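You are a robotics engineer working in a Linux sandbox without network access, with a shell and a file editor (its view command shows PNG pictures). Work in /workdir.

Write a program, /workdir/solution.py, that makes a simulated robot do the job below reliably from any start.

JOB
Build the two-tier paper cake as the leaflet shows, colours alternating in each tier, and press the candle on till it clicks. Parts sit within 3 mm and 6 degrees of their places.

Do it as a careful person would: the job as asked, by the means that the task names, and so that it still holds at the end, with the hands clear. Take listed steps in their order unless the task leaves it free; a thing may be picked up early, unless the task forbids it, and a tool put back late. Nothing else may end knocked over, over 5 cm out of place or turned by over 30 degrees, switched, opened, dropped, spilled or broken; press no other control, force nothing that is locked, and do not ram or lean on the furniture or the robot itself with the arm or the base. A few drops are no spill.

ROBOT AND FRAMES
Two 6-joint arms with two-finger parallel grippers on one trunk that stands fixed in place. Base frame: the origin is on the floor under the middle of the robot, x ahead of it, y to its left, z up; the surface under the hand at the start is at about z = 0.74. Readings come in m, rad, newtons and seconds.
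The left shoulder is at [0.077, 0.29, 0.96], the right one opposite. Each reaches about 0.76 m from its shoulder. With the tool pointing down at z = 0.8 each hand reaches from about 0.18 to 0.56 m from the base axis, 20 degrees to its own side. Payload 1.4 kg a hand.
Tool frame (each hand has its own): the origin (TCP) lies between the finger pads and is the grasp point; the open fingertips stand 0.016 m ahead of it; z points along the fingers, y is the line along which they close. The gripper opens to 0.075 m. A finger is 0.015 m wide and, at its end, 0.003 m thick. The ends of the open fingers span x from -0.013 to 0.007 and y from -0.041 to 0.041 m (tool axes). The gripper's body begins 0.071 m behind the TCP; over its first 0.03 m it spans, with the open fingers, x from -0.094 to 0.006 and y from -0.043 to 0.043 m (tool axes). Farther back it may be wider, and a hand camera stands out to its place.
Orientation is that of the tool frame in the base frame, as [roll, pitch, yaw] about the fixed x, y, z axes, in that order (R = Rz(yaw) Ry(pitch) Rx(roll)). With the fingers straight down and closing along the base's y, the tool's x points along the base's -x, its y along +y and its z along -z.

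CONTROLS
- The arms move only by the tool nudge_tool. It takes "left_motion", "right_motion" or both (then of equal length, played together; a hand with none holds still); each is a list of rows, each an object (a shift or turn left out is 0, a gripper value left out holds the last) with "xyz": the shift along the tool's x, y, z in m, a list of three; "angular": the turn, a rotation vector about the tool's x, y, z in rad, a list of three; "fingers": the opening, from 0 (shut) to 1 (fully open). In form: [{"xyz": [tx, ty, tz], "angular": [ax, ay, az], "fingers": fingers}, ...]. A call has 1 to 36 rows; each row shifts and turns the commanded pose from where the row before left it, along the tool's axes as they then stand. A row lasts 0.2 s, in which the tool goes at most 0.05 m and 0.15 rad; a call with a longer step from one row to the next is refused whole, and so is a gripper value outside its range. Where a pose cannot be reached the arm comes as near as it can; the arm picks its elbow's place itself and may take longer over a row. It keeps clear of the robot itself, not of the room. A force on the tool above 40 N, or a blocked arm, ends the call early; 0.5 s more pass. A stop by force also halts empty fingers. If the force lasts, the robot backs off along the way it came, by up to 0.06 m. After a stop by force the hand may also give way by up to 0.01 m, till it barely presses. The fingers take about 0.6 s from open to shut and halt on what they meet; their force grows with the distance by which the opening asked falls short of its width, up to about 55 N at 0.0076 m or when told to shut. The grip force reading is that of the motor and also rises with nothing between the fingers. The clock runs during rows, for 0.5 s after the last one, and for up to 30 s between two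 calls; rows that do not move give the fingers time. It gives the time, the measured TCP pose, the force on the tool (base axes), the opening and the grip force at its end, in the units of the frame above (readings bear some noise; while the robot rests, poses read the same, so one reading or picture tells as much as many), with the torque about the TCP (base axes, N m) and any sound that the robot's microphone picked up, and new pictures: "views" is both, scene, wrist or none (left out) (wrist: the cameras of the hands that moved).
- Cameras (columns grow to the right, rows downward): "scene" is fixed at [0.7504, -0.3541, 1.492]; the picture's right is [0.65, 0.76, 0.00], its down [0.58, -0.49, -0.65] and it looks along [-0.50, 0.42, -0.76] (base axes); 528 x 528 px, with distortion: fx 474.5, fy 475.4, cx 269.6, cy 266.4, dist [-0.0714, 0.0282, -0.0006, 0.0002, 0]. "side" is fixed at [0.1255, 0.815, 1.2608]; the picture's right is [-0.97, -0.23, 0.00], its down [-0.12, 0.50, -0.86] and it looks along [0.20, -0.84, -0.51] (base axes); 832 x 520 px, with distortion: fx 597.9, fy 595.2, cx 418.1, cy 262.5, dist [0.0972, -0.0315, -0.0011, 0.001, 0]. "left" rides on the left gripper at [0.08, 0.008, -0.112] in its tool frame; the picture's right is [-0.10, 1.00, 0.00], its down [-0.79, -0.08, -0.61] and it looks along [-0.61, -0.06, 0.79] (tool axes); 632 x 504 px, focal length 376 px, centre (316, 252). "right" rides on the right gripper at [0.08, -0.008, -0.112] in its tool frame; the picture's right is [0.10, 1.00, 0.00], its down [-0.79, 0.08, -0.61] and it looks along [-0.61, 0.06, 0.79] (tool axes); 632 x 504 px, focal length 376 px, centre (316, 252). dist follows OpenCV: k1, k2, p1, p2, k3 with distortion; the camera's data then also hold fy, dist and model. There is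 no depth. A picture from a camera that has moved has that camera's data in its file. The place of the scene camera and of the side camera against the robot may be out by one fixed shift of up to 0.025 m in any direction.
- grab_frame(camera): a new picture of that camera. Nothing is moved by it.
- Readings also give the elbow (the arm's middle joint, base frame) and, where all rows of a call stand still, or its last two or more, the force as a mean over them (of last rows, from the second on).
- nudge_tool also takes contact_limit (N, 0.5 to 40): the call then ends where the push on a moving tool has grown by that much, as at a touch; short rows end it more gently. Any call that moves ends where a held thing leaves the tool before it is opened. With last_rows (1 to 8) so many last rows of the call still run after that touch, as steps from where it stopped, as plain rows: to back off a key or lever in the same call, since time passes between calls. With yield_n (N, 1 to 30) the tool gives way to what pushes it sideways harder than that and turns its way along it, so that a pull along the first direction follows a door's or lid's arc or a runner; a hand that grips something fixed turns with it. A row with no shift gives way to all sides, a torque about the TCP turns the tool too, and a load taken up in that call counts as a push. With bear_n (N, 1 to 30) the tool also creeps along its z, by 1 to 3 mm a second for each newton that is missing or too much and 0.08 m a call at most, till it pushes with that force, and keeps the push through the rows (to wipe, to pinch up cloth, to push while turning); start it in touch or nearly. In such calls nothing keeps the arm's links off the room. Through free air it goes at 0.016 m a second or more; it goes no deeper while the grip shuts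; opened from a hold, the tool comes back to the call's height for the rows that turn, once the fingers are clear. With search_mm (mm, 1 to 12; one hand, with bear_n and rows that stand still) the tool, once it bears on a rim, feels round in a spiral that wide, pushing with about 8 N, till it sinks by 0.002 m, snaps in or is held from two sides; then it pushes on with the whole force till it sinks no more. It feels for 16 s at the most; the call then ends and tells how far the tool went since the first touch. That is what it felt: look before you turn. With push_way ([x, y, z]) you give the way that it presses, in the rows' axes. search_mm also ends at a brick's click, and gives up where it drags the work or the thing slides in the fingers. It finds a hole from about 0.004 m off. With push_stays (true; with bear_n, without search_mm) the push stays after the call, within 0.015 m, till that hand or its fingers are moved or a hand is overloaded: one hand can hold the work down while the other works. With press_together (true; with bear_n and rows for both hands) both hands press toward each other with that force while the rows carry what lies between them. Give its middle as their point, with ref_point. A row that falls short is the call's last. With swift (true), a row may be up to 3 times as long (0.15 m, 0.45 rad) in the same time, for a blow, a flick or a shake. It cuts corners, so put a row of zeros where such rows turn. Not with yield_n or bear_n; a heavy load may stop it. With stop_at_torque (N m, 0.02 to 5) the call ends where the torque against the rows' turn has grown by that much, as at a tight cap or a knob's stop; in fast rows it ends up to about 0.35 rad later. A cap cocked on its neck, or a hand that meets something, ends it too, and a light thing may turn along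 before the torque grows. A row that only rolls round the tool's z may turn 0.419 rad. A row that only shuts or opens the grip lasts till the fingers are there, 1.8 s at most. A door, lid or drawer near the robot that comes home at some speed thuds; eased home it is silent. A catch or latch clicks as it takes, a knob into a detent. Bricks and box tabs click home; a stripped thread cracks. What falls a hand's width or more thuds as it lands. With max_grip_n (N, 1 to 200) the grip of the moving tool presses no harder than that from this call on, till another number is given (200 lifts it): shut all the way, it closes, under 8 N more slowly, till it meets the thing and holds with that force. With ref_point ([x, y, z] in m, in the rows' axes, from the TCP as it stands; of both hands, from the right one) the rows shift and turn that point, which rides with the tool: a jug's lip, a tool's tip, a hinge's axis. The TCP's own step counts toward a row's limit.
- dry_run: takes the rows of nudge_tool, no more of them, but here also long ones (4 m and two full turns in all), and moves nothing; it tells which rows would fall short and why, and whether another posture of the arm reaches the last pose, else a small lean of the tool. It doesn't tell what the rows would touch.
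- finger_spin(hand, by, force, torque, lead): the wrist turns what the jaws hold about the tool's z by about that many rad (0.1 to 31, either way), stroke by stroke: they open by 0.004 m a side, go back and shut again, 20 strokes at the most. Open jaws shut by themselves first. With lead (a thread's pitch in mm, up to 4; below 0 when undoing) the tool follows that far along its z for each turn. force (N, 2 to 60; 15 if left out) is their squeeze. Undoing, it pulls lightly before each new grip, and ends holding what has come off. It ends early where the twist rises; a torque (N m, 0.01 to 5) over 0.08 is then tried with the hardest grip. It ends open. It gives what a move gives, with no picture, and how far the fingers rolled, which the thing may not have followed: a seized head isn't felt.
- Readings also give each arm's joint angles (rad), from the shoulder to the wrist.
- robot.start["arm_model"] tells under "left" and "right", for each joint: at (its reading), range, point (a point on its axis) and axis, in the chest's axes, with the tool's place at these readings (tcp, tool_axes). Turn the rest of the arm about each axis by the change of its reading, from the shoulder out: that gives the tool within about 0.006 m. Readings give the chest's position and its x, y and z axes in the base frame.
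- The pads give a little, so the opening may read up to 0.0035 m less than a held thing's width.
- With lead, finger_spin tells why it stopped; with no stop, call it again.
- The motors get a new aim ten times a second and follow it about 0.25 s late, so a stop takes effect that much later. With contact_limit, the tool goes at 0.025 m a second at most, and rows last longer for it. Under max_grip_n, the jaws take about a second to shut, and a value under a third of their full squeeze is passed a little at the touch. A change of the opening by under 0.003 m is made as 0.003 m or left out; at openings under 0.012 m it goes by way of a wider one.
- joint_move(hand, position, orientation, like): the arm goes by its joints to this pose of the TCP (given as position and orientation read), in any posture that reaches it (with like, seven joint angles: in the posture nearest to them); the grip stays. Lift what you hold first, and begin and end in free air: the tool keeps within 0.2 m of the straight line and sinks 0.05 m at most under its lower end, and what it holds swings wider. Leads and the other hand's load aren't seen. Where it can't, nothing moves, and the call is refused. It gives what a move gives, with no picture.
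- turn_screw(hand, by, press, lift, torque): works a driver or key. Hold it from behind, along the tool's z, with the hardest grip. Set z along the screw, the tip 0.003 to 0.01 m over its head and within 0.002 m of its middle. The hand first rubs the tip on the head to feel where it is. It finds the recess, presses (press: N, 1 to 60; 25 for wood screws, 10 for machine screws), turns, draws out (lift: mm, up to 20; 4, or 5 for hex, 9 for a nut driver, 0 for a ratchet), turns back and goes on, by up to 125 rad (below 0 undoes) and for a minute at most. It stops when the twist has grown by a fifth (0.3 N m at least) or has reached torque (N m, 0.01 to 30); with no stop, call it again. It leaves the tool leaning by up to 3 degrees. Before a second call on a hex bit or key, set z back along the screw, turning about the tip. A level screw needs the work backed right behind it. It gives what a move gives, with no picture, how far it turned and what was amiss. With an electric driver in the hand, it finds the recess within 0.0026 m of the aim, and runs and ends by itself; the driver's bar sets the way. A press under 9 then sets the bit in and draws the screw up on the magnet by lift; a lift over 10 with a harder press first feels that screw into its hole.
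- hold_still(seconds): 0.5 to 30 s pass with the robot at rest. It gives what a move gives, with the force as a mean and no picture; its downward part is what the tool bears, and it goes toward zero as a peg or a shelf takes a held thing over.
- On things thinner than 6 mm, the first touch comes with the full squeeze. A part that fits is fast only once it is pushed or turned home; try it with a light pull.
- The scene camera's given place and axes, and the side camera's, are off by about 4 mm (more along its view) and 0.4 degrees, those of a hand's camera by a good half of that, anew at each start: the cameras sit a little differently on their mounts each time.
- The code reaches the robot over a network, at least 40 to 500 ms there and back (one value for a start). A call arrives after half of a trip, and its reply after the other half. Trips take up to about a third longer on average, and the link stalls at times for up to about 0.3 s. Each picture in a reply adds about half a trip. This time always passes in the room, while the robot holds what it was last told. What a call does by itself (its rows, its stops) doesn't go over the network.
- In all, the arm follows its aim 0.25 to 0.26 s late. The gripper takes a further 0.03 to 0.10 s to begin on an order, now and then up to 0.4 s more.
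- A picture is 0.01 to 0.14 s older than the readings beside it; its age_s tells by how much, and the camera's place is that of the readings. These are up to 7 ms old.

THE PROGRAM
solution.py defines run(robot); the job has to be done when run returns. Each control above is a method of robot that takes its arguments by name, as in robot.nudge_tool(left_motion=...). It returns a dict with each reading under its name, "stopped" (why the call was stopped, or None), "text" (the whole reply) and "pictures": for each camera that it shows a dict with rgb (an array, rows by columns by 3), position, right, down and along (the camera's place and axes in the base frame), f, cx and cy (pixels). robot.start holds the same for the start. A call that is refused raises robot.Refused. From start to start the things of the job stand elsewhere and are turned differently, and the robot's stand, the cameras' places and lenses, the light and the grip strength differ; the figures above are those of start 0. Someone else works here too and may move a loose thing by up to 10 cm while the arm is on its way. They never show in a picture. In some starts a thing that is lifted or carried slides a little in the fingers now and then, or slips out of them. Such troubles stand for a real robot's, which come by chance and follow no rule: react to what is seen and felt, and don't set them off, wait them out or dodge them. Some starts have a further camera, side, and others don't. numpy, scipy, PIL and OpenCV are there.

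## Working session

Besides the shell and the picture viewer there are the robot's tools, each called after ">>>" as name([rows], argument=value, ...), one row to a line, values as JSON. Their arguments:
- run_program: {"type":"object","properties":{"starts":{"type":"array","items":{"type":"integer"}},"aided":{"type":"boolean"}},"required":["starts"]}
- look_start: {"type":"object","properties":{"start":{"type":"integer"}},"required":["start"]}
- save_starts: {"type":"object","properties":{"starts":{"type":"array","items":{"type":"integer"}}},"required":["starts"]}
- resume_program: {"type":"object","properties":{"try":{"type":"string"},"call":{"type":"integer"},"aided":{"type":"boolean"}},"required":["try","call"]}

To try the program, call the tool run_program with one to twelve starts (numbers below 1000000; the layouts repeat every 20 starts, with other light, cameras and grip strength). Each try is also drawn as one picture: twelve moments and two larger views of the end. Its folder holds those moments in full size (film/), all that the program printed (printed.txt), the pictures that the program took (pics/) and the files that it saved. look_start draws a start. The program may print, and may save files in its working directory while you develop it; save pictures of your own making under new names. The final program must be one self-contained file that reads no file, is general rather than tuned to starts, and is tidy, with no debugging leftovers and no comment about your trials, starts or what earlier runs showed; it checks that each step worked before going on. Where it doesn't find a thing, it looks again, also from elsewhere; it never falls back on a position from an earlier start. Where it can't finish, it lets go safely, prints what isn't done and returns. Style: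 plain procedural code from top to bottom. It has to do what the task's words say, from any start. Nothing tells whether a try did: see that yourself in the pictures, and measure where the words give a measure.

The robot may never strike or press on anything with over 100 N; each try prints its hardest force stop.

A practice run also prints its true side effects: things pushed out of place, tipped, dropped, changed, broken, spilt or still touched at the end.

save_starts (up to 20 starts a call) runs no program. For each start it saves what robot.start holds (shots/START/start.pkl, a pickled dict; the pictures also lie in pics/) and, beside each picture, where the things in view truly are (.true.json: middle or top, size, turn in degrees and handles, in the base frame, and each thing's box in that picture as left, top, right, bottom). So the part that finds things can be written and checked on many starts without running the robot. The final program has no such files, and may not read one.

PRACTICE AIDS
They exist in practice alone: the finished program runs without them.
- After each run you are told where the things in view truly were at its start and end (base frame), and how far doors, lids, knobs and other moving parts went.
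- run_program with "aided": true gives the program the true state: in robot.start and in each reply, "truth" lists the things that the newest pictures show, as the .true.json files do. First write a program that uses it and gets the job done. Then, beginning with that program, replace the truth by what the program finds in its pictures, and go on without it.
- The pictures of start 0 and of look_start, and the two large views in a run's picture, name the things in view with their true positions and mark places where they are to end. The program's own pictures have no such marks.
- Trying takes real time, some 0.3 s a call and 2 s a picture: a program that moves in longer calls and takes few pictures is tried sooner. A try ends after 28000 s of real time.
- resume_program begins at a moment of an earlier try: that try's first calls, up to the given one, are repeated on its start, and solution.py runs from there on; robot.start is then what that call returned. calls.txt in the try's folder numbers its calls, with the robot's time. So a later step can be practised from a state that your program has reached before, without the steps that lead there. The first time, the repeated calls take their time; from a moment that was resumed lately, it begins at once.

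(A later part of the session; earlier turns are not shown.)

```bash
cd /workdir; ls; ls dev tmp runs; wc -l dev/*.py; cat dev/base.py
```

```text
dev
pics
runs
shots
solution.py
start0
tmp
dev:
ba1.py
ba2.py
ba3.py
base.py
col1.py
col2.py
crop.py
e1.py
e2.py
e3.py
kin1.py
kin2.py
mont.py
tab.py
vis0.py

runs:
002_start5
003_start10
004_start10
005_start4

tmp:
a.png
b.png
ba1.pkl
ba2.pkl
ba3.pkl
col1.pkl
crop.png
e1_1.png
e1_10.png
e1_11.png
e1_12.png
e1_13.png
e1_14.png
e1_15.png
e1_16.png
e1_17.png
e1_18.png
e1_19.png
e1_2.png
e1_20.png
e1_21.png
e1_22.png
e1_23.png
e1_24.png
e1_3.png
e1_4.png
e1_5.png
e1_6.png
e1_7.png
e1_8.png
e1_9.png
e3_0_left.png
e3_0_right.png
e3_0_scene.png
e3_0_side.png
e3_10_right.png
e3_14_right.png
e3_14_scene.png
e3_17_right.png
e3_17_scene.png
e3_20_right.png
e3_20_scene.png
e3_24_left.png
e3_25_left.png
e3_26_left.png
e3_27_left.png
e3_28_left.png
e3_29_left.png
e3_2_left.png
e3_30_left.png
e3_31_left.png
e3_32_left.png
e3_33_left.png
e3_34_left.png
e3_35_left.png
e3_36_left.png
e3_37_left.png
e3_38_left.png
e3_39_left.png
e3_3_left.png
e3_41_right.png
e3_42_right.png
e3_43_right.png
e3_44_right.png
e3_45_right.png
e3_46_right.png
e3_47_right.png
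e3_48_right.png
e3_4_left.png
e3_50_right.png
e3_51_right.png
e3_52_right.png
e3_53_right.png
e3_54_right.png
e3_55_right.png
e3_56_right.png
e3_57_right.png
e3_5_left.png
e3_7_right.png
e3_8_right.png
e3_9_right.png
f_10_0_left.png
f_10_0_right.png
f_10_10_left.png
f_10_11_left.png
f_10_12_left.png
f_10_13_left.png
f_10_14_left.png
f_10_15_right.png
f_10_16_right.png
f_10_17_right.png
f_10_18_right.png
f_10_19_right.png
f_10_1_right.png
f_10_20_right.png
f_10_21_right.png
f_10_22_right.png
f_10_23_right.png
f_10_24_right.png
f_10_2_left.png
f_10_3_left.png
f_10_7_left.png
f_10_8_left.png
f_10_9_left.png
f_4_0_left.png
f_4_0_right.png
f_4_14_right.png
f_4_17_right.png
f_4_20_right.png
f_4_24_left.png
f_4_25_left.png
f_4_26_left.png
f_4_27_left.png
f_4_28_left.png
f_4_29_left.png
f_4_30_left.png
f_4_31_left.png
f_4_41_right.png
f_4_42_right.png
f_4_43_right.png
f_4_44_right.png
f_4_45_right.png
f_4_46_right.png
f_4_47_right.png
f_4_48_right.png
f_4_50_right.png
f_4_51_right.png
f_4_52_right.png
f_4_53_right.png
f_4_54_right.png
f_4_55_right.png
f_4_56_right.png
f_4_57_right.png
m.png
m0.png
m1.png
scene0.png
scene1.png
side.png
side0.png
side1.png
   17 dev/ba1.py
   45 dev/ba2.py
   37 dev/ba3.py
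   90 dev/base.py
   14 dev/col1.py
   28 dev/col2.py
    4 dev/crop.py
   15 dev/e1.py
   25 dev/e2.py
   24 dev/e3.py
    5 dev/kin1.py
   23 dev/kin2.py
   15 dev/mont.py
   15 dev/tab.py
  143 dev/vis0.py
  500 total
import numpy as np, pickle, time, os
from scipy.spatial.transform import Rotation as Rot
np.set_printoptions(precision=4,suppress=True,linewidth=160)
def T_(R=np.eye(3),p=(0,0,0)):
    T=np.eye(4);T[:3,:3]=R;T[:3,3]=p;return T
def inv(T): return T_(T[:3,:3].T,-T[:3,:3].T@T[:3,3])
def rv(v): return Rot.from_rotvec(v).as_matrix()
def rlog(R): return Rot.from_matrix(R).as_rotvec()
def read(r,h): return T_(Rot.from_euler('xyz',r[h+'_orientation']).as_matrix(),r[h+'_position'])
DOWN=np.diag([-1.,1,-1])
def pose(p,yaw=0,lean=0):
    return T_(rv([0,0,np.radians(yaw)])@rv([0,-np.radians(lean),0])@DOWN,p)
def rows_between(A,B,step=0.03,ang=0.12,n=None):
    d=B[:3,3]-A[:3,3];w=rlog(A[:3,:3].T@B[:3,:3])
    n=n or int(max(1,np.ceil(np.linalg.norm(d)/step),np.ceil(np.linalg.norm(w)/ang)))
    rows=[]
    for i in range(n):
        R=A[:3,:3]@rv(w*i/n)
        rows.append({'xyz':(R.T@d/n).tolist(),'angular':(w/n).tolist()})
    return rows
LOG=[]
CMD={}
def log(tag,r):
    LOG.append((tag,r,{k:v.copy() for k,v in CMD.items()}))
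def go(robot,h,B,views=None,fingers=None,still=0,step=0.03,quiet=False,**kw):
    rows=rows_between(CMD[h],B,step)+[{'xyz':[0,0,0]} for _ in range(still)]
    if fingers is not None: rows[0]['fingers']=fingers
    if views: kw['views']=views
    r=robot.nudge_tool(**{h+'_motion':rows},**kw)
    CMD[h]=B.copy()
    M=read(r,h)
    if not quiet: print(h,'t',r['time_s'],'cmd',B[:3,3],'err mm',(M[:3,3]-B[:3,3])*1e3,'deg',np.degrees(rlog(M[:3,:3]@B[:3,:3].T)).round(2),'F',r[h+'_wrist_force'],r['stopped'])
    log('go',r)
    return r
def save():
    pickle.dump(LOG,open('log.pkl','wb'))
J=[0,1,3,4,5,6]
class Arm:
    def __init__(s,start,h):
        m=start['arm_model'][h]
        s.at=np.array(m['at'])[J];s.rng=np.array(m['range'])[J]
        s.pt=np.array(m['point'])[J]+[0,0,0.96];ax=np.array(m['axis'])[J];s.ax=ax/np.linalg.norm(ax,axis=1)[:,None]
        s.M=T_(Rot.from_matrix(np.array(m['tool_axes']).T).as_matrix(),np.array(m['tcp'])+[0,0,0.96])
    def fk(s,q,jac=False):
        T=np.eye(4);A=[];P=[]
        for i in range(6):
            A.append(T[:3,:3]@s.ax[i]);P.append(T[:3,:3]@s.pt[i]+T[:3,3])
            R=rv(s.ax[i]*(q[i]-s.at[i]));T=T@T_(R,s.pt[i]-R@s.pt[i])
        T=T@s.M
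        if not jac: return T
        A=np.array(A);P=np.array(P)
        return T,np.vstack([np.cross(A,T[:3,3]-P).T,A.T])
    def ik(s,G,q):
        q=np.array(q,float)
        for _ in range(40):
            T,Jm=s.fk(q,True)
            e=np.r_[G[:3,3]-T[:3,3],rlog(G[:3,:3]@T[:3,:3].T)]
            if np.abs(e).max()<1e-7: break
            d=np.linalg.solve(Jm.T@Jm+1e-6*np.eye(6),Jm.T@e);q+=d*min(1,0.3/np.abs(d).max())
        return q
def joints(r,h): return np.array(r[h+'_joint angles'])[J]
BW=np.array([0.006,0.025,0.015,0.016,0.017,0.017]);BC=np.array([0,0.006,0,0.006,0,0])
ARM={};QC={};LAST={}
def setup(robot):
    s=robot.start;LAST['r']=s
    for h in('left','right'):
        ARM[h]=Arm(s,h);CMD[h]=read(s,h)
    log('start',s)
def qnow(h): return ARM[h].ik(read(LAST['r'],h),joints(LAST['r'],h))
def jmove(robot,h,G):
    r=robot.joint_move(hand=h,position=G[:3,3].tolist(),orientation=Rot.from_matrix(G[:3,:3]).as_euler('xyz').tolist())
    CMD[h]=G.copy();LAST['r']=r;return r
def cmove(robot,h,G,step=0.025,views=None,fingers=None,quiet=False,hold=2):
    a=ARM[h];q=qnow(h);A=a.fk(q)
    d=G[:3,3]-A[:3,3];w=rlog(A[:3,:3].T@G[:3,:3]);n=int(max(1,np.ceil(np.linalg.norm(d)/step),np.ceil(np.linalg.norm(w)/0.1)))
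    qs=[];s=np.zeros(6)
    for i in range(1,n+1):
        qn=a.ik(T_(A[:3,:3]@rv(w*i/n),A[:3,3]+d*i/n),q);s=np.clip((qn-q)/0.002,-1,1);q=qn;qs.append(q-BC+BW*s)
    qs+=[qs[-1]]*hold+[q-BC]
    rows=[]
    for qq in qs:
        B=a.fk(qq);rows+=rows_between(CMD[h],B,0.049,0.149);CMD[h]=B
    if fingers is not None: rows[0]['fingers']=fingers
    while rows:
        kw={'views':views} if views and len(rows)<=36 else {}
        r=robot.nudge_tool(**{h+'_motion':rows[:36]},**kw);rows=rows[36:]
    LAST['r']=r;M=read(r,h)
    if not quiet: print(h,'t',r['time_s'],'err mm',((M[:3,3]-G[:3,3])*1e3).round(1),'dq',((qnow(h)-q)*1e3).round(0),s.round(0),r['stopped'])
    log('go',r);return r
def camT(p): return T_(Rot.from_matrix(np.array([p['right'],p['down'],p['along']]).T).as_matrix(),p['position'])
```

```bash
cd /workdir; cat dev/vis0.py; cat dev/ba3.py
```

```text
# parametric shapes and a plain edge fitter, used only to measure the parts
import cv2
from base import *
G0=dict(Lxi=.012,Lyi=.0045,Lxo=.0786,Lyo=.0323,LR=.085,LH=.040,Lrx=.068,Lrr=.009,LrH=.054,
        Sxi=.012,Syi=.0065,Sxo=.0452,Syo=.0255,SR=.052,SH=.032,Srx=.036,Srr=.009,SrH=.046,
        DR=.097,Dt=.012,DRi=.087,DRo=.090,Dh=.019,Dhr=.010,DhH=.052,Ddr=.003,DdH=.118,
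        BR=.0565,Bt=.003,BRi=.053,BRo=.056,Bh=.009,Bhr=.010,BhH=.051,Bor=.0042,
        CR=.010,Ct=.003,Cr=.007,CH=.045,Cf=.067,
        Fx=.007,Fz=.016,Ft0=.0025,Fh1=.025,Ft1=.0065,Ft2=.022,Fw=-.004,Fw2=-.044,Fin=.0008)
Z=np.array([0,0,1.])
def seg(a,b,n,inw,face,cls,tag):
    a=np.array(a,float);b=np.array(b,float);t=((np.arange(n)+.5)/n)[:,None];d=(b-a)/np.linalg.norm(b-a)
    return [(np.r_[p,d,inw,face],cls,tag) for p in a+t*(b-a)]
def circ(r,z,n,inw,face,cls,tag,cx=0,a0=-np.pi,a1=np.pi):
    o=[]
    for a in a0+(np.arange(n)+.5)/n*(a1-a0):
        e=np.array([np.cos(a),np.sin(a),0]);o.append((np.r_[e*r+[cx,0,z],np.cross(Z,e),inw[0]*e+inw[1]*Z,face*e],cls,tag))
    return o
def limbs(r,z0,z1,n,eye,cls,tag,cx=0):
    v=eye[:2]-[cx,0];d=np.linalg.norm(v);o=[]
    for s in(-1,1):
        a=np.arctan2(v[1],v[0])+s*np.arccos(min(1,r/d));e=np.array([np.cos(a),np.sin(a),0])
        o+=seg(e*r+[cx,0,z0],e*r+[cx,0,z1],n,-e,0*e,cls,tag)
    return o
def prism(xy,z0,z1):
    xy=np.array(xy);d=np.roll(xy,-1,0)-xy;n=np.c_[d[:,1],-d[:,0],0*d[:,0]];n/=np.linalg.norm(n,axis=1)[:,None]
    return np.vstack([np.c_[n,(n[:,:2]*xy).sum(1)],[0,0,1,z1],[0,0,-1,-z0]])
def cyl(r,z0,z1,cx=0,n=16):
    a=np.arange(n)*2*np.pi/n;return prism(np.c_[cx+r*np.cos(a),r*np.sin(a)],z0,z1)
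def shape(kind,G,eye):
    E=[];S=[];O=np.zeros(3)
    if kind in('pink','brown','yellow','white'):
        k='L' if kind in('pink','brown') else 'S';g=lambda n:G[k+n];n=20 if k=='L' else 12
        xi,yi,xo,yo,R,H=[g(x) for x in('xi','yi','xo','yo','R','H')]
        rr=((R-xo)**2+yo**2)/(2*(R-xo));am=np.arcsin(yo/rr)
        for z,cl,tg in((H,kind,'top'),(0,'side','bot')):
            for s in(-1,1):
                m=np.array([-(yo-yi),s*(xo-xi),0]);m/=np.linalg.norm(m)
                E+=seg([xi,s*yi,z],[xo,s*yo,z],n,-m if z else Z,O if z else m,cl,k+tg+'side')
            E+=seg([xi,-yi,z],[xi,yi,z],3,[1,0,0] if z else Z,O if z else [-1,0,0],cl,k+tg+'tip')
            E+=circ(rr,z,n,(-1,0) if z else (0,1),0 if z else 1,cl,k+tg+'arc',R-rr,-am,am)
        for x,y in((xi,yi),(xi,-yi),(xo,yo),(xo,-yo)):
            E+=seg([x,y,0],[x,y,H],6,[R*.6-x,-y,0],O,'side',k+'vert')
        E+=circ(g('rr'),g('rH'),16,(-1,0),0,'rose',k+'rosetop',g('rx'))+circ(g('rr')*.9,H,16,(0,1),1,'rose',k+'rosebot',g('rx'))+limbs(g('rr'),H+.004,g('rH'),3,eye,'rose',k+'roselimb',g('rx'))
        a=np.linspace(-am,am,7);S=[prism(np.vstack([[xi,yi],[xi,-yi],np.c_[R-rr+rr*np.cos(a),rr*np.sin(a)]]),0,H),cyl(g('rr'),H,g('rH'),g('rx'))]
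    elif kind in('drum','board'):
        k=kind[0].upper();g=lambda n:G[k+n];n=120 if k=='D' else 72
        E+=circ(g('R'),0,n,(0,1),1,'side',k+'bot')+circ(g('R'),g('t'),n,(-1,0),-1 if k=='D' else 1,'gold',k+'top')
        E+=circ(g('Ro'),g('h'),n,(-1,0),0,'rim',k+'rimo')+circ(g('Ri'),g('h'),n,(1,0),0,'rim',k+'rimi')
        E+=circ(g('Ri'),g('t'),n,(-1,0),-1,'gold',k+'flooro')
        if k=='D': E+=circ(g('Ro'),g('t'),n,(1,0),1,'gold',k+'floori')
        E+=circ(g('hr'),g('hH'),20,(-1,0),0,'rim',k+'hubtop')+circ(g('hr'),g('t'),20,(1,0),1,'gold',k+'hubbot')+limbs(g('hr'),g('t'),g('hH'),10,eye,'grey',k+'hublimb')
        S=[cyl(g('hr'),g('t'),g('hH'))]
        if k=='D':
            E+=limbs(g('dr'),g('hH'),g('dH')-.003,14,eye,'dowel','Ddowel')+circ(g('dr')*.7,g('dH'),8,(-1,0),-1,'dowel','Dtip');S+=[cyl(g('dr'),g('hH'),g('dH')),cyl(g('R')-.001,0,g('t')-.001,n=32)]
        else: E+=circ(g('or'),g('hH'),12,(1,0),0,'rim','Bhole');S+=[cyl(g('R')-.001,0,g('t')-.001,n=32)]
    elif kind=='candle':
        g=lambda n:G['C'+n]
        E+=circ(g('R'),0,20,(0,1),1,'side','Cbot')+circ(g('R'),g('t'),20,(-1,0),-1,'gold','Ctop')+circ(g('r'),g('t'),16,(0,1),1,'blue','Cfoot')+circ(g('r'),g('H'),16,(-1,0),0,'blue','Chead')+limbs(g('r'),g('t'),g('H'),14,eye,'blue','Climb')
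        S=[cyl(g('r'),g('t'),g('H')),cyl(.004,g('H'),g('f'))]
    elif kind.startswith('finger'):
        s=1 if kind[-1]=='+' else -1;x,z,h1=G['Fx'],G['Fz'],G['Fh1'];y=np.array([0,s,0.])
        E+=seg([x,s*G['Ft0'],z],[x,s*G['Ft1'],z-h1],12,-y,O,'dark','Fo1')+seg([x,s*G['Ft1'],z-h1],[x,s*G['Ft2'],z-.062],14,-y,O,'dark','Fo2')[:11]
        E+=seg([x,0,z],[x,s*G['Ft0'],z],2,-Z,O,'dark','Ftip')+seg([x,0,z],[G['Fw'],0,z],5,y,O,'dark','Ftip2')+seg([G['Fw'],0,z],[G['Fw2'],s*G['Fin'],z-.04],16,y,O,'dark','Fin')
    return np.array([e[0] for e in E]),np.array([e[1] for e in E]),np.array([e[2] for e in E]),S
def fingers_solid(gap,m=.003):
    S=[]
    for s in(-1,1):
        for t,k,za,zb in((.0025,.16,-.009,.016+m),(-.004,.42,-.08,-.009)):
            S.append(np.array([[1,0,0,.007+m],[-1,0,1,.02+m*1.4],[0,0,1,zb],[0,0,-1,-za],[0,-s,0,-gap/2+m],[0,s,k,gap/2+t+k*.016+m]]))
    return S+[np.array([[1,0,0,.012],[0,0,1,-.056],[0,0,-1,.2],[-1,0,0,.1]])]
def hidden(P,eye,T,planes):
    n=planes[:,:3]@T[:3,:3].T;d=planes[:,3]+n@T[:3,3]
    a=P@n.T-d;b=(n@eye-d)-a
    t=-a/np.where(np.abs(b)<1e-12,1e-12,b)
    return np.maximum(np.where(b<0,t,0).max(1),0)<np.minimum(np.where(b>=0,t,1).min(1),1)
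F=375.6
def proj(C,P):
    Q=(P-C[:3,3])@C[:3,:3];return Q[:,:2]/Q[:,2:]*F+[315.5,251.5],Q[:,2]
def samples(C,bodies,G,tool=None,gap=0):
    eye=C[:3,3];A=[];sol=[]
    for i,(kind,T) in enumerate(bodies):
        E,cl,tg,S=shape(kind,G,(inv(T)@np.r_[eye,1])[:3])
        W=(E.reshape(-1,4,3)@T[:3,:3].T);W[:,0]+=T[:3,3]
        A.append((W,cl,tg,np.full(len(E),i),np.arange(len(E))));sol+=[(T,s) for s in S]
    W,cl,tg,bi,ei=[np.concatenate(x) for x in zip(*A)]
    if tool is not None: sol+=[(tool,s) for s in fingers_solid(gap)]
    uv,z=proj(C,W[:,0]);v=eye-W[:,0];v/=np.linalg.norm(v,axis=1)[:,None]
    t=proj(C,W[:,0]+1e-4*W[:,1])[0]-uv;tl=np.linalg.norm(t,axis=1);t/=tl[:,None]+1e-12
    ok=(z>.03)&(uv[:,0]>4)&(uv[:,0]<628)&(uv[:,1]>4)&(uv[:,1]<500)&((np.abs(W[:,3]).sum(1)==0)|((W[:,3]*v).sum(1)>.15))&(tl*z/F/1e-4>.3)
    n=np.c_[t[:,1],-t[:,0]];n*=-np.sign(((proj(C,W[:,0]+1e-4*W[:,2])[0]-uv)*n).sum(1)+1e-15)[:,None]
    idx=np.flatnonzero(ok)
    for T,s in sol: idx=idx[~hidden(W[idx,0]+.002*v[idx],eye,T,s)]
    return dict(P=W[idx,0],uv=uv[idx],n=n[idx],cl=cl[idx],tg=tg[idx],bi=bi[idx],ei=ei[idx])
def lab(rgb): return cv2.GaussianBlur(cv2.cvtColor(rgb.astype(np.float32)/255,cv2.COLOR_RGB2Lab),(0,0),.8)
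def profile(im,S,R):
    s=np.arange(-R-1,R+2);t=S['n'][:,::-1]*[1,-1];o=0
    for k in(-1.5,0,1.5):
        xy=(S['uv'][:,None]+k*t[:,None]+s[None,:,None]*S['n'][:,None]).astype(np.float32)
        o=o+cv2.remap(im,xy[...,0],xy[...,1],cv2.INTER_LINEAR,borderMode=cv2.BORDER_REPLICATE)/3
    return np.linalg.norm(o[:,2:]-o[:,:-2],axis=2)
def peaks(g,R):
    a,b,c=g[:,:-2],g[:,1:-1],g[:,2:];pk=(b>a)&(b>=c)
    off=np.arange(-R+1,R)+np.where(pk,.5*(a-c)/np.minimum(a-2*b+c,-1e-6),0)
    return off,np.where(pk,b*b/(b*b+36),0)
def jac(C,S):
    Q=(S['P']-C[:3,3])@C[:3,:3];n=S['n']
    g=(np.c_[n,-(n*Q[:,:2]).sum(1)/Q[:,2]]*F/Q[:,2:])@C[:3,:3].T
    return g
def twist(T,x,c): R=rv(x[3:]);return T_(R,c+x[:3]-R@c)@T
def fitcam(im,C,bodies,G,X,gap,R=6,sig=(3,2,1.5,1,.7),coarse=False,dof=None):
    S=samples(C,bodies,G,None if X is None else C@inv(X),gap)
    if len(S['P'])<20: return C,S,0
    g=profile(im,S,R);off,w=peaks(g,R);gj=jac(C,S);Jm=-np.c_[gj,np.cross(S['P']-C[:3,3],gj)]
    x=np.zeros(6);Pi=np.diag(1/np.array([.02]*3+[.05]*3 if dof is None else dof)**2)
    if coarse:
        m=cv2.GaussianBlur(g*g/(g*g+100),(9,1),1.5);m-=m.mean(1,keepdims=True)
        a=np.arange(-R,R+1,2)/F;Wd=np.array(np.meshgrid(a,a,np.radians([-4,-2,0,2,4]))).reshape(3,-1).T@C[:3,:3].T
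        k=np.clip(np.rint(Wd@Jm[::2,3:].T).astype(int)+R,0,2*R);sc=m[::2][np.arange(k.shape[1]),k].sum(1)
        return twist(C,np.r_[0,0,0,Wd[sc.argmax()]],C[:3,3]),S,0
    for sg in sig:
        for _ in range(3):
            e=off-(Jm@x)[:,None];p=w*np.exp(-.5*(e/sg)**2);tot=p.sum(1);y=(p*off).sum(1)/(tot+1e-9);wt=tot/(tot+.2)
            x=np.linalg.solve((Jm.T*wt)@Jm/sg**2+Pi,(Jm.T*wt)@y/sg**2)
    S['obs']=S['uv']+y[:,None]*S['n'];S['w']=wt
    return twist(C,x,C[:3,3]),S,wt.mean()
def draw(rgb,C,bodies,G,X,gap,k=2):
    S=samples(C,bodies,G,None if X is None else C@inv(X),gap);im=cv2.resize(rgb[:,:,::-1],None,fx=k,fy=k,interpolation=cv2.INTER_CUBIC)
    for u in S['uv']: cv2.circle(im,tuple(np.rint(((u+.5)*k-.5)*16).astype(int)),16,(0,255,0),-1,cv2.LINE_AA,4)
    return im
def truth_bodies(things,G=G0):
    B=[]
    for t in things:
        n=t['name'].split();R=rv([0,0,np.radians(t['yaw'])]);c=np.array(t['centre']);c[2]=t['foot_top_z'][0]
        if 'wedge' in n: B.append((n[1],T_(R,c-R@[.0485 if n[0]=='large' else .032,0,0])))
        else: B.append(('drum' if 'drum' in n else 'board',T_(np.eye(3),c)))
    return B
import json,glob
def truth_start(s):
    T={}
    for f in glob.glob(f'/workdir/shots/{s}/pics/*.true.json'):
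        for t in json.load(open(f))['things']: T[(t['name'],tuple(t['centre']))]=t
    return [T[k] for k in sorted(T)]
from vis0 import *
G=dict(pickle.load(open('tmp/ba2.pkl','rb'))[0]);keys=['Ft0','Fh1','Ft1','Ft2','Fw','Fw2','Fin','Fx','Fz']
grp={}
def add(k,r,h): p=r['pictures'][h];grp.setdefault(k,dict(X=inv(read(r,h))@camT(p),V=[]))['V'].append((lab(p['rgb']),r[h+'_finger_gap'],p['rgb']))
for s in range(20):
    d=pickle.load(open(f'shots/{s}/start.pkl','rb'))
    for h in('left','right'): add((s,h),d,h)
L=pickle.load(open('runs/005_start4/log.pkl','rb'))
for i in(2,3,4): add((4,'left'),L[i][1],'left')
for i in(7,8,9): add((4,'right'),L[i][1],'right')
for g in grp.values(): g['X0']=g['X'].copy()
fb=lambda gap:[('finger+',T_(p=[0,gap/2,0])),('finger-',T_(p=[0,-gap/2,0]))]
for it in range(8):
    nk=len(keys);N=nk+6*len(grp);H=np.zeros((N,N));b=np.zeros(N);d=np.zeros(N);e=np.zeros(N);stat={}
    for gi,g in enumerate(grp.values()):
        o=nk+6*gi;C=g['X']
        for im,gap,_ in g['V']:
            bod=fb(gap)
            if it==0: C=g['X']=fitcam(im,C,bod,G,None,0,20,(8,6,4,3),dof=[.002]*3+[.003]*3)[0]
            _,S,q=fitcam(im,C,bod,G,None,0,7 if it<3 else 4,(3,2) if it<3 else (1.5,1),dof=[1e-5]*6)
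            gj=jac(C,S);r=((S['obs']-S['uv'])*S['n']).sum(1);w=S['w']/(1+(r/(2 if it<3 else .8))**2)/4
            Jm=np.zeros((len(r),N));Jm[:,o:o+6]=-np.c_[gj,np.cross(S['P']-C[:3,3],gj)]
            for j in(0,1):
                m=np.flatnonzero(S['bi']==j);E0=shape(bod[j][0],G,0)[0][S['ei'][m],:3]
                for ki,k in enumerate(keys): Jm[m,ki]=((shape(bod[j][0],{**G,k:G[k]+1e-5},0)[0][S['ei'][m],:3]-E0)/1e-5*gj[m]).sum(1)
            H+=(Jm.T*w)@Jm;b+=(Jm.T*w)@r
            for t,rr,w_ in zip(S['tg'],r,S['w']): stat.setdefault(t,[]).append((rr,w_))
        d[o:o+6]=1/np.array([.0014]*3+[.003]*3)**2;e[o:o+3]=g['X0'][:3,3]-g['X'][:3,3];e[o+3:o+6]=rlog(g['X0'][:3,:3]@g['X'][:3,:3].T)
    d[:nk]=1/.003**2;d[nk-2:nk]=1/.0001**2;e[:nk]=[G0[k]-G[k] for k in keys]
    x=np.linalg.solve(H+np.diag(d),b+d*e)
    for ki,k in enumerate(keys): G[k]+=x[ki]
    for gi,g in enumerate(grp.values()): g['X']=twist(g['X'],x[nk+6*gi:nk+6*gi+6],g['X'][:3,3])
print({k:round(float(G[k])*1e3,2) for k in keys})
for t,a in sorted(stat.items()): a=np.array(a);print(t,len(a),'w%.2f'%a[:,1].mean(),'med %.2f mad %.2f'%(np.median(a[a[:,1]>.3,0]),np.median(np.abs(a[a[:,1]>.3,0]))))
D=np.array([np.r_[(g['X'][:3,3]-g['X0'][:3,3])*1e3,np.degrees(rlog(g['X'][:3,:3]@g['X0'][:3,:3].T))] for g in grp.values()]);print(D[:10].round(2));print(D[::2].mean(0),D[1::2].mean(0),D.std(0))
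g=grp[4,'right'];cv2.imwrite('tmp/m.png',np.hstack([draw(g['V'][k][2],g['X'],fb(g['V'][k][1]),G,None,0,3)[520:1100,400:1400] for k in(1,3)]))
pickle.dump((G,{k:g['X'] for k,g in grp.items()}),open('tmp/ba3.pkl','wb'))
```

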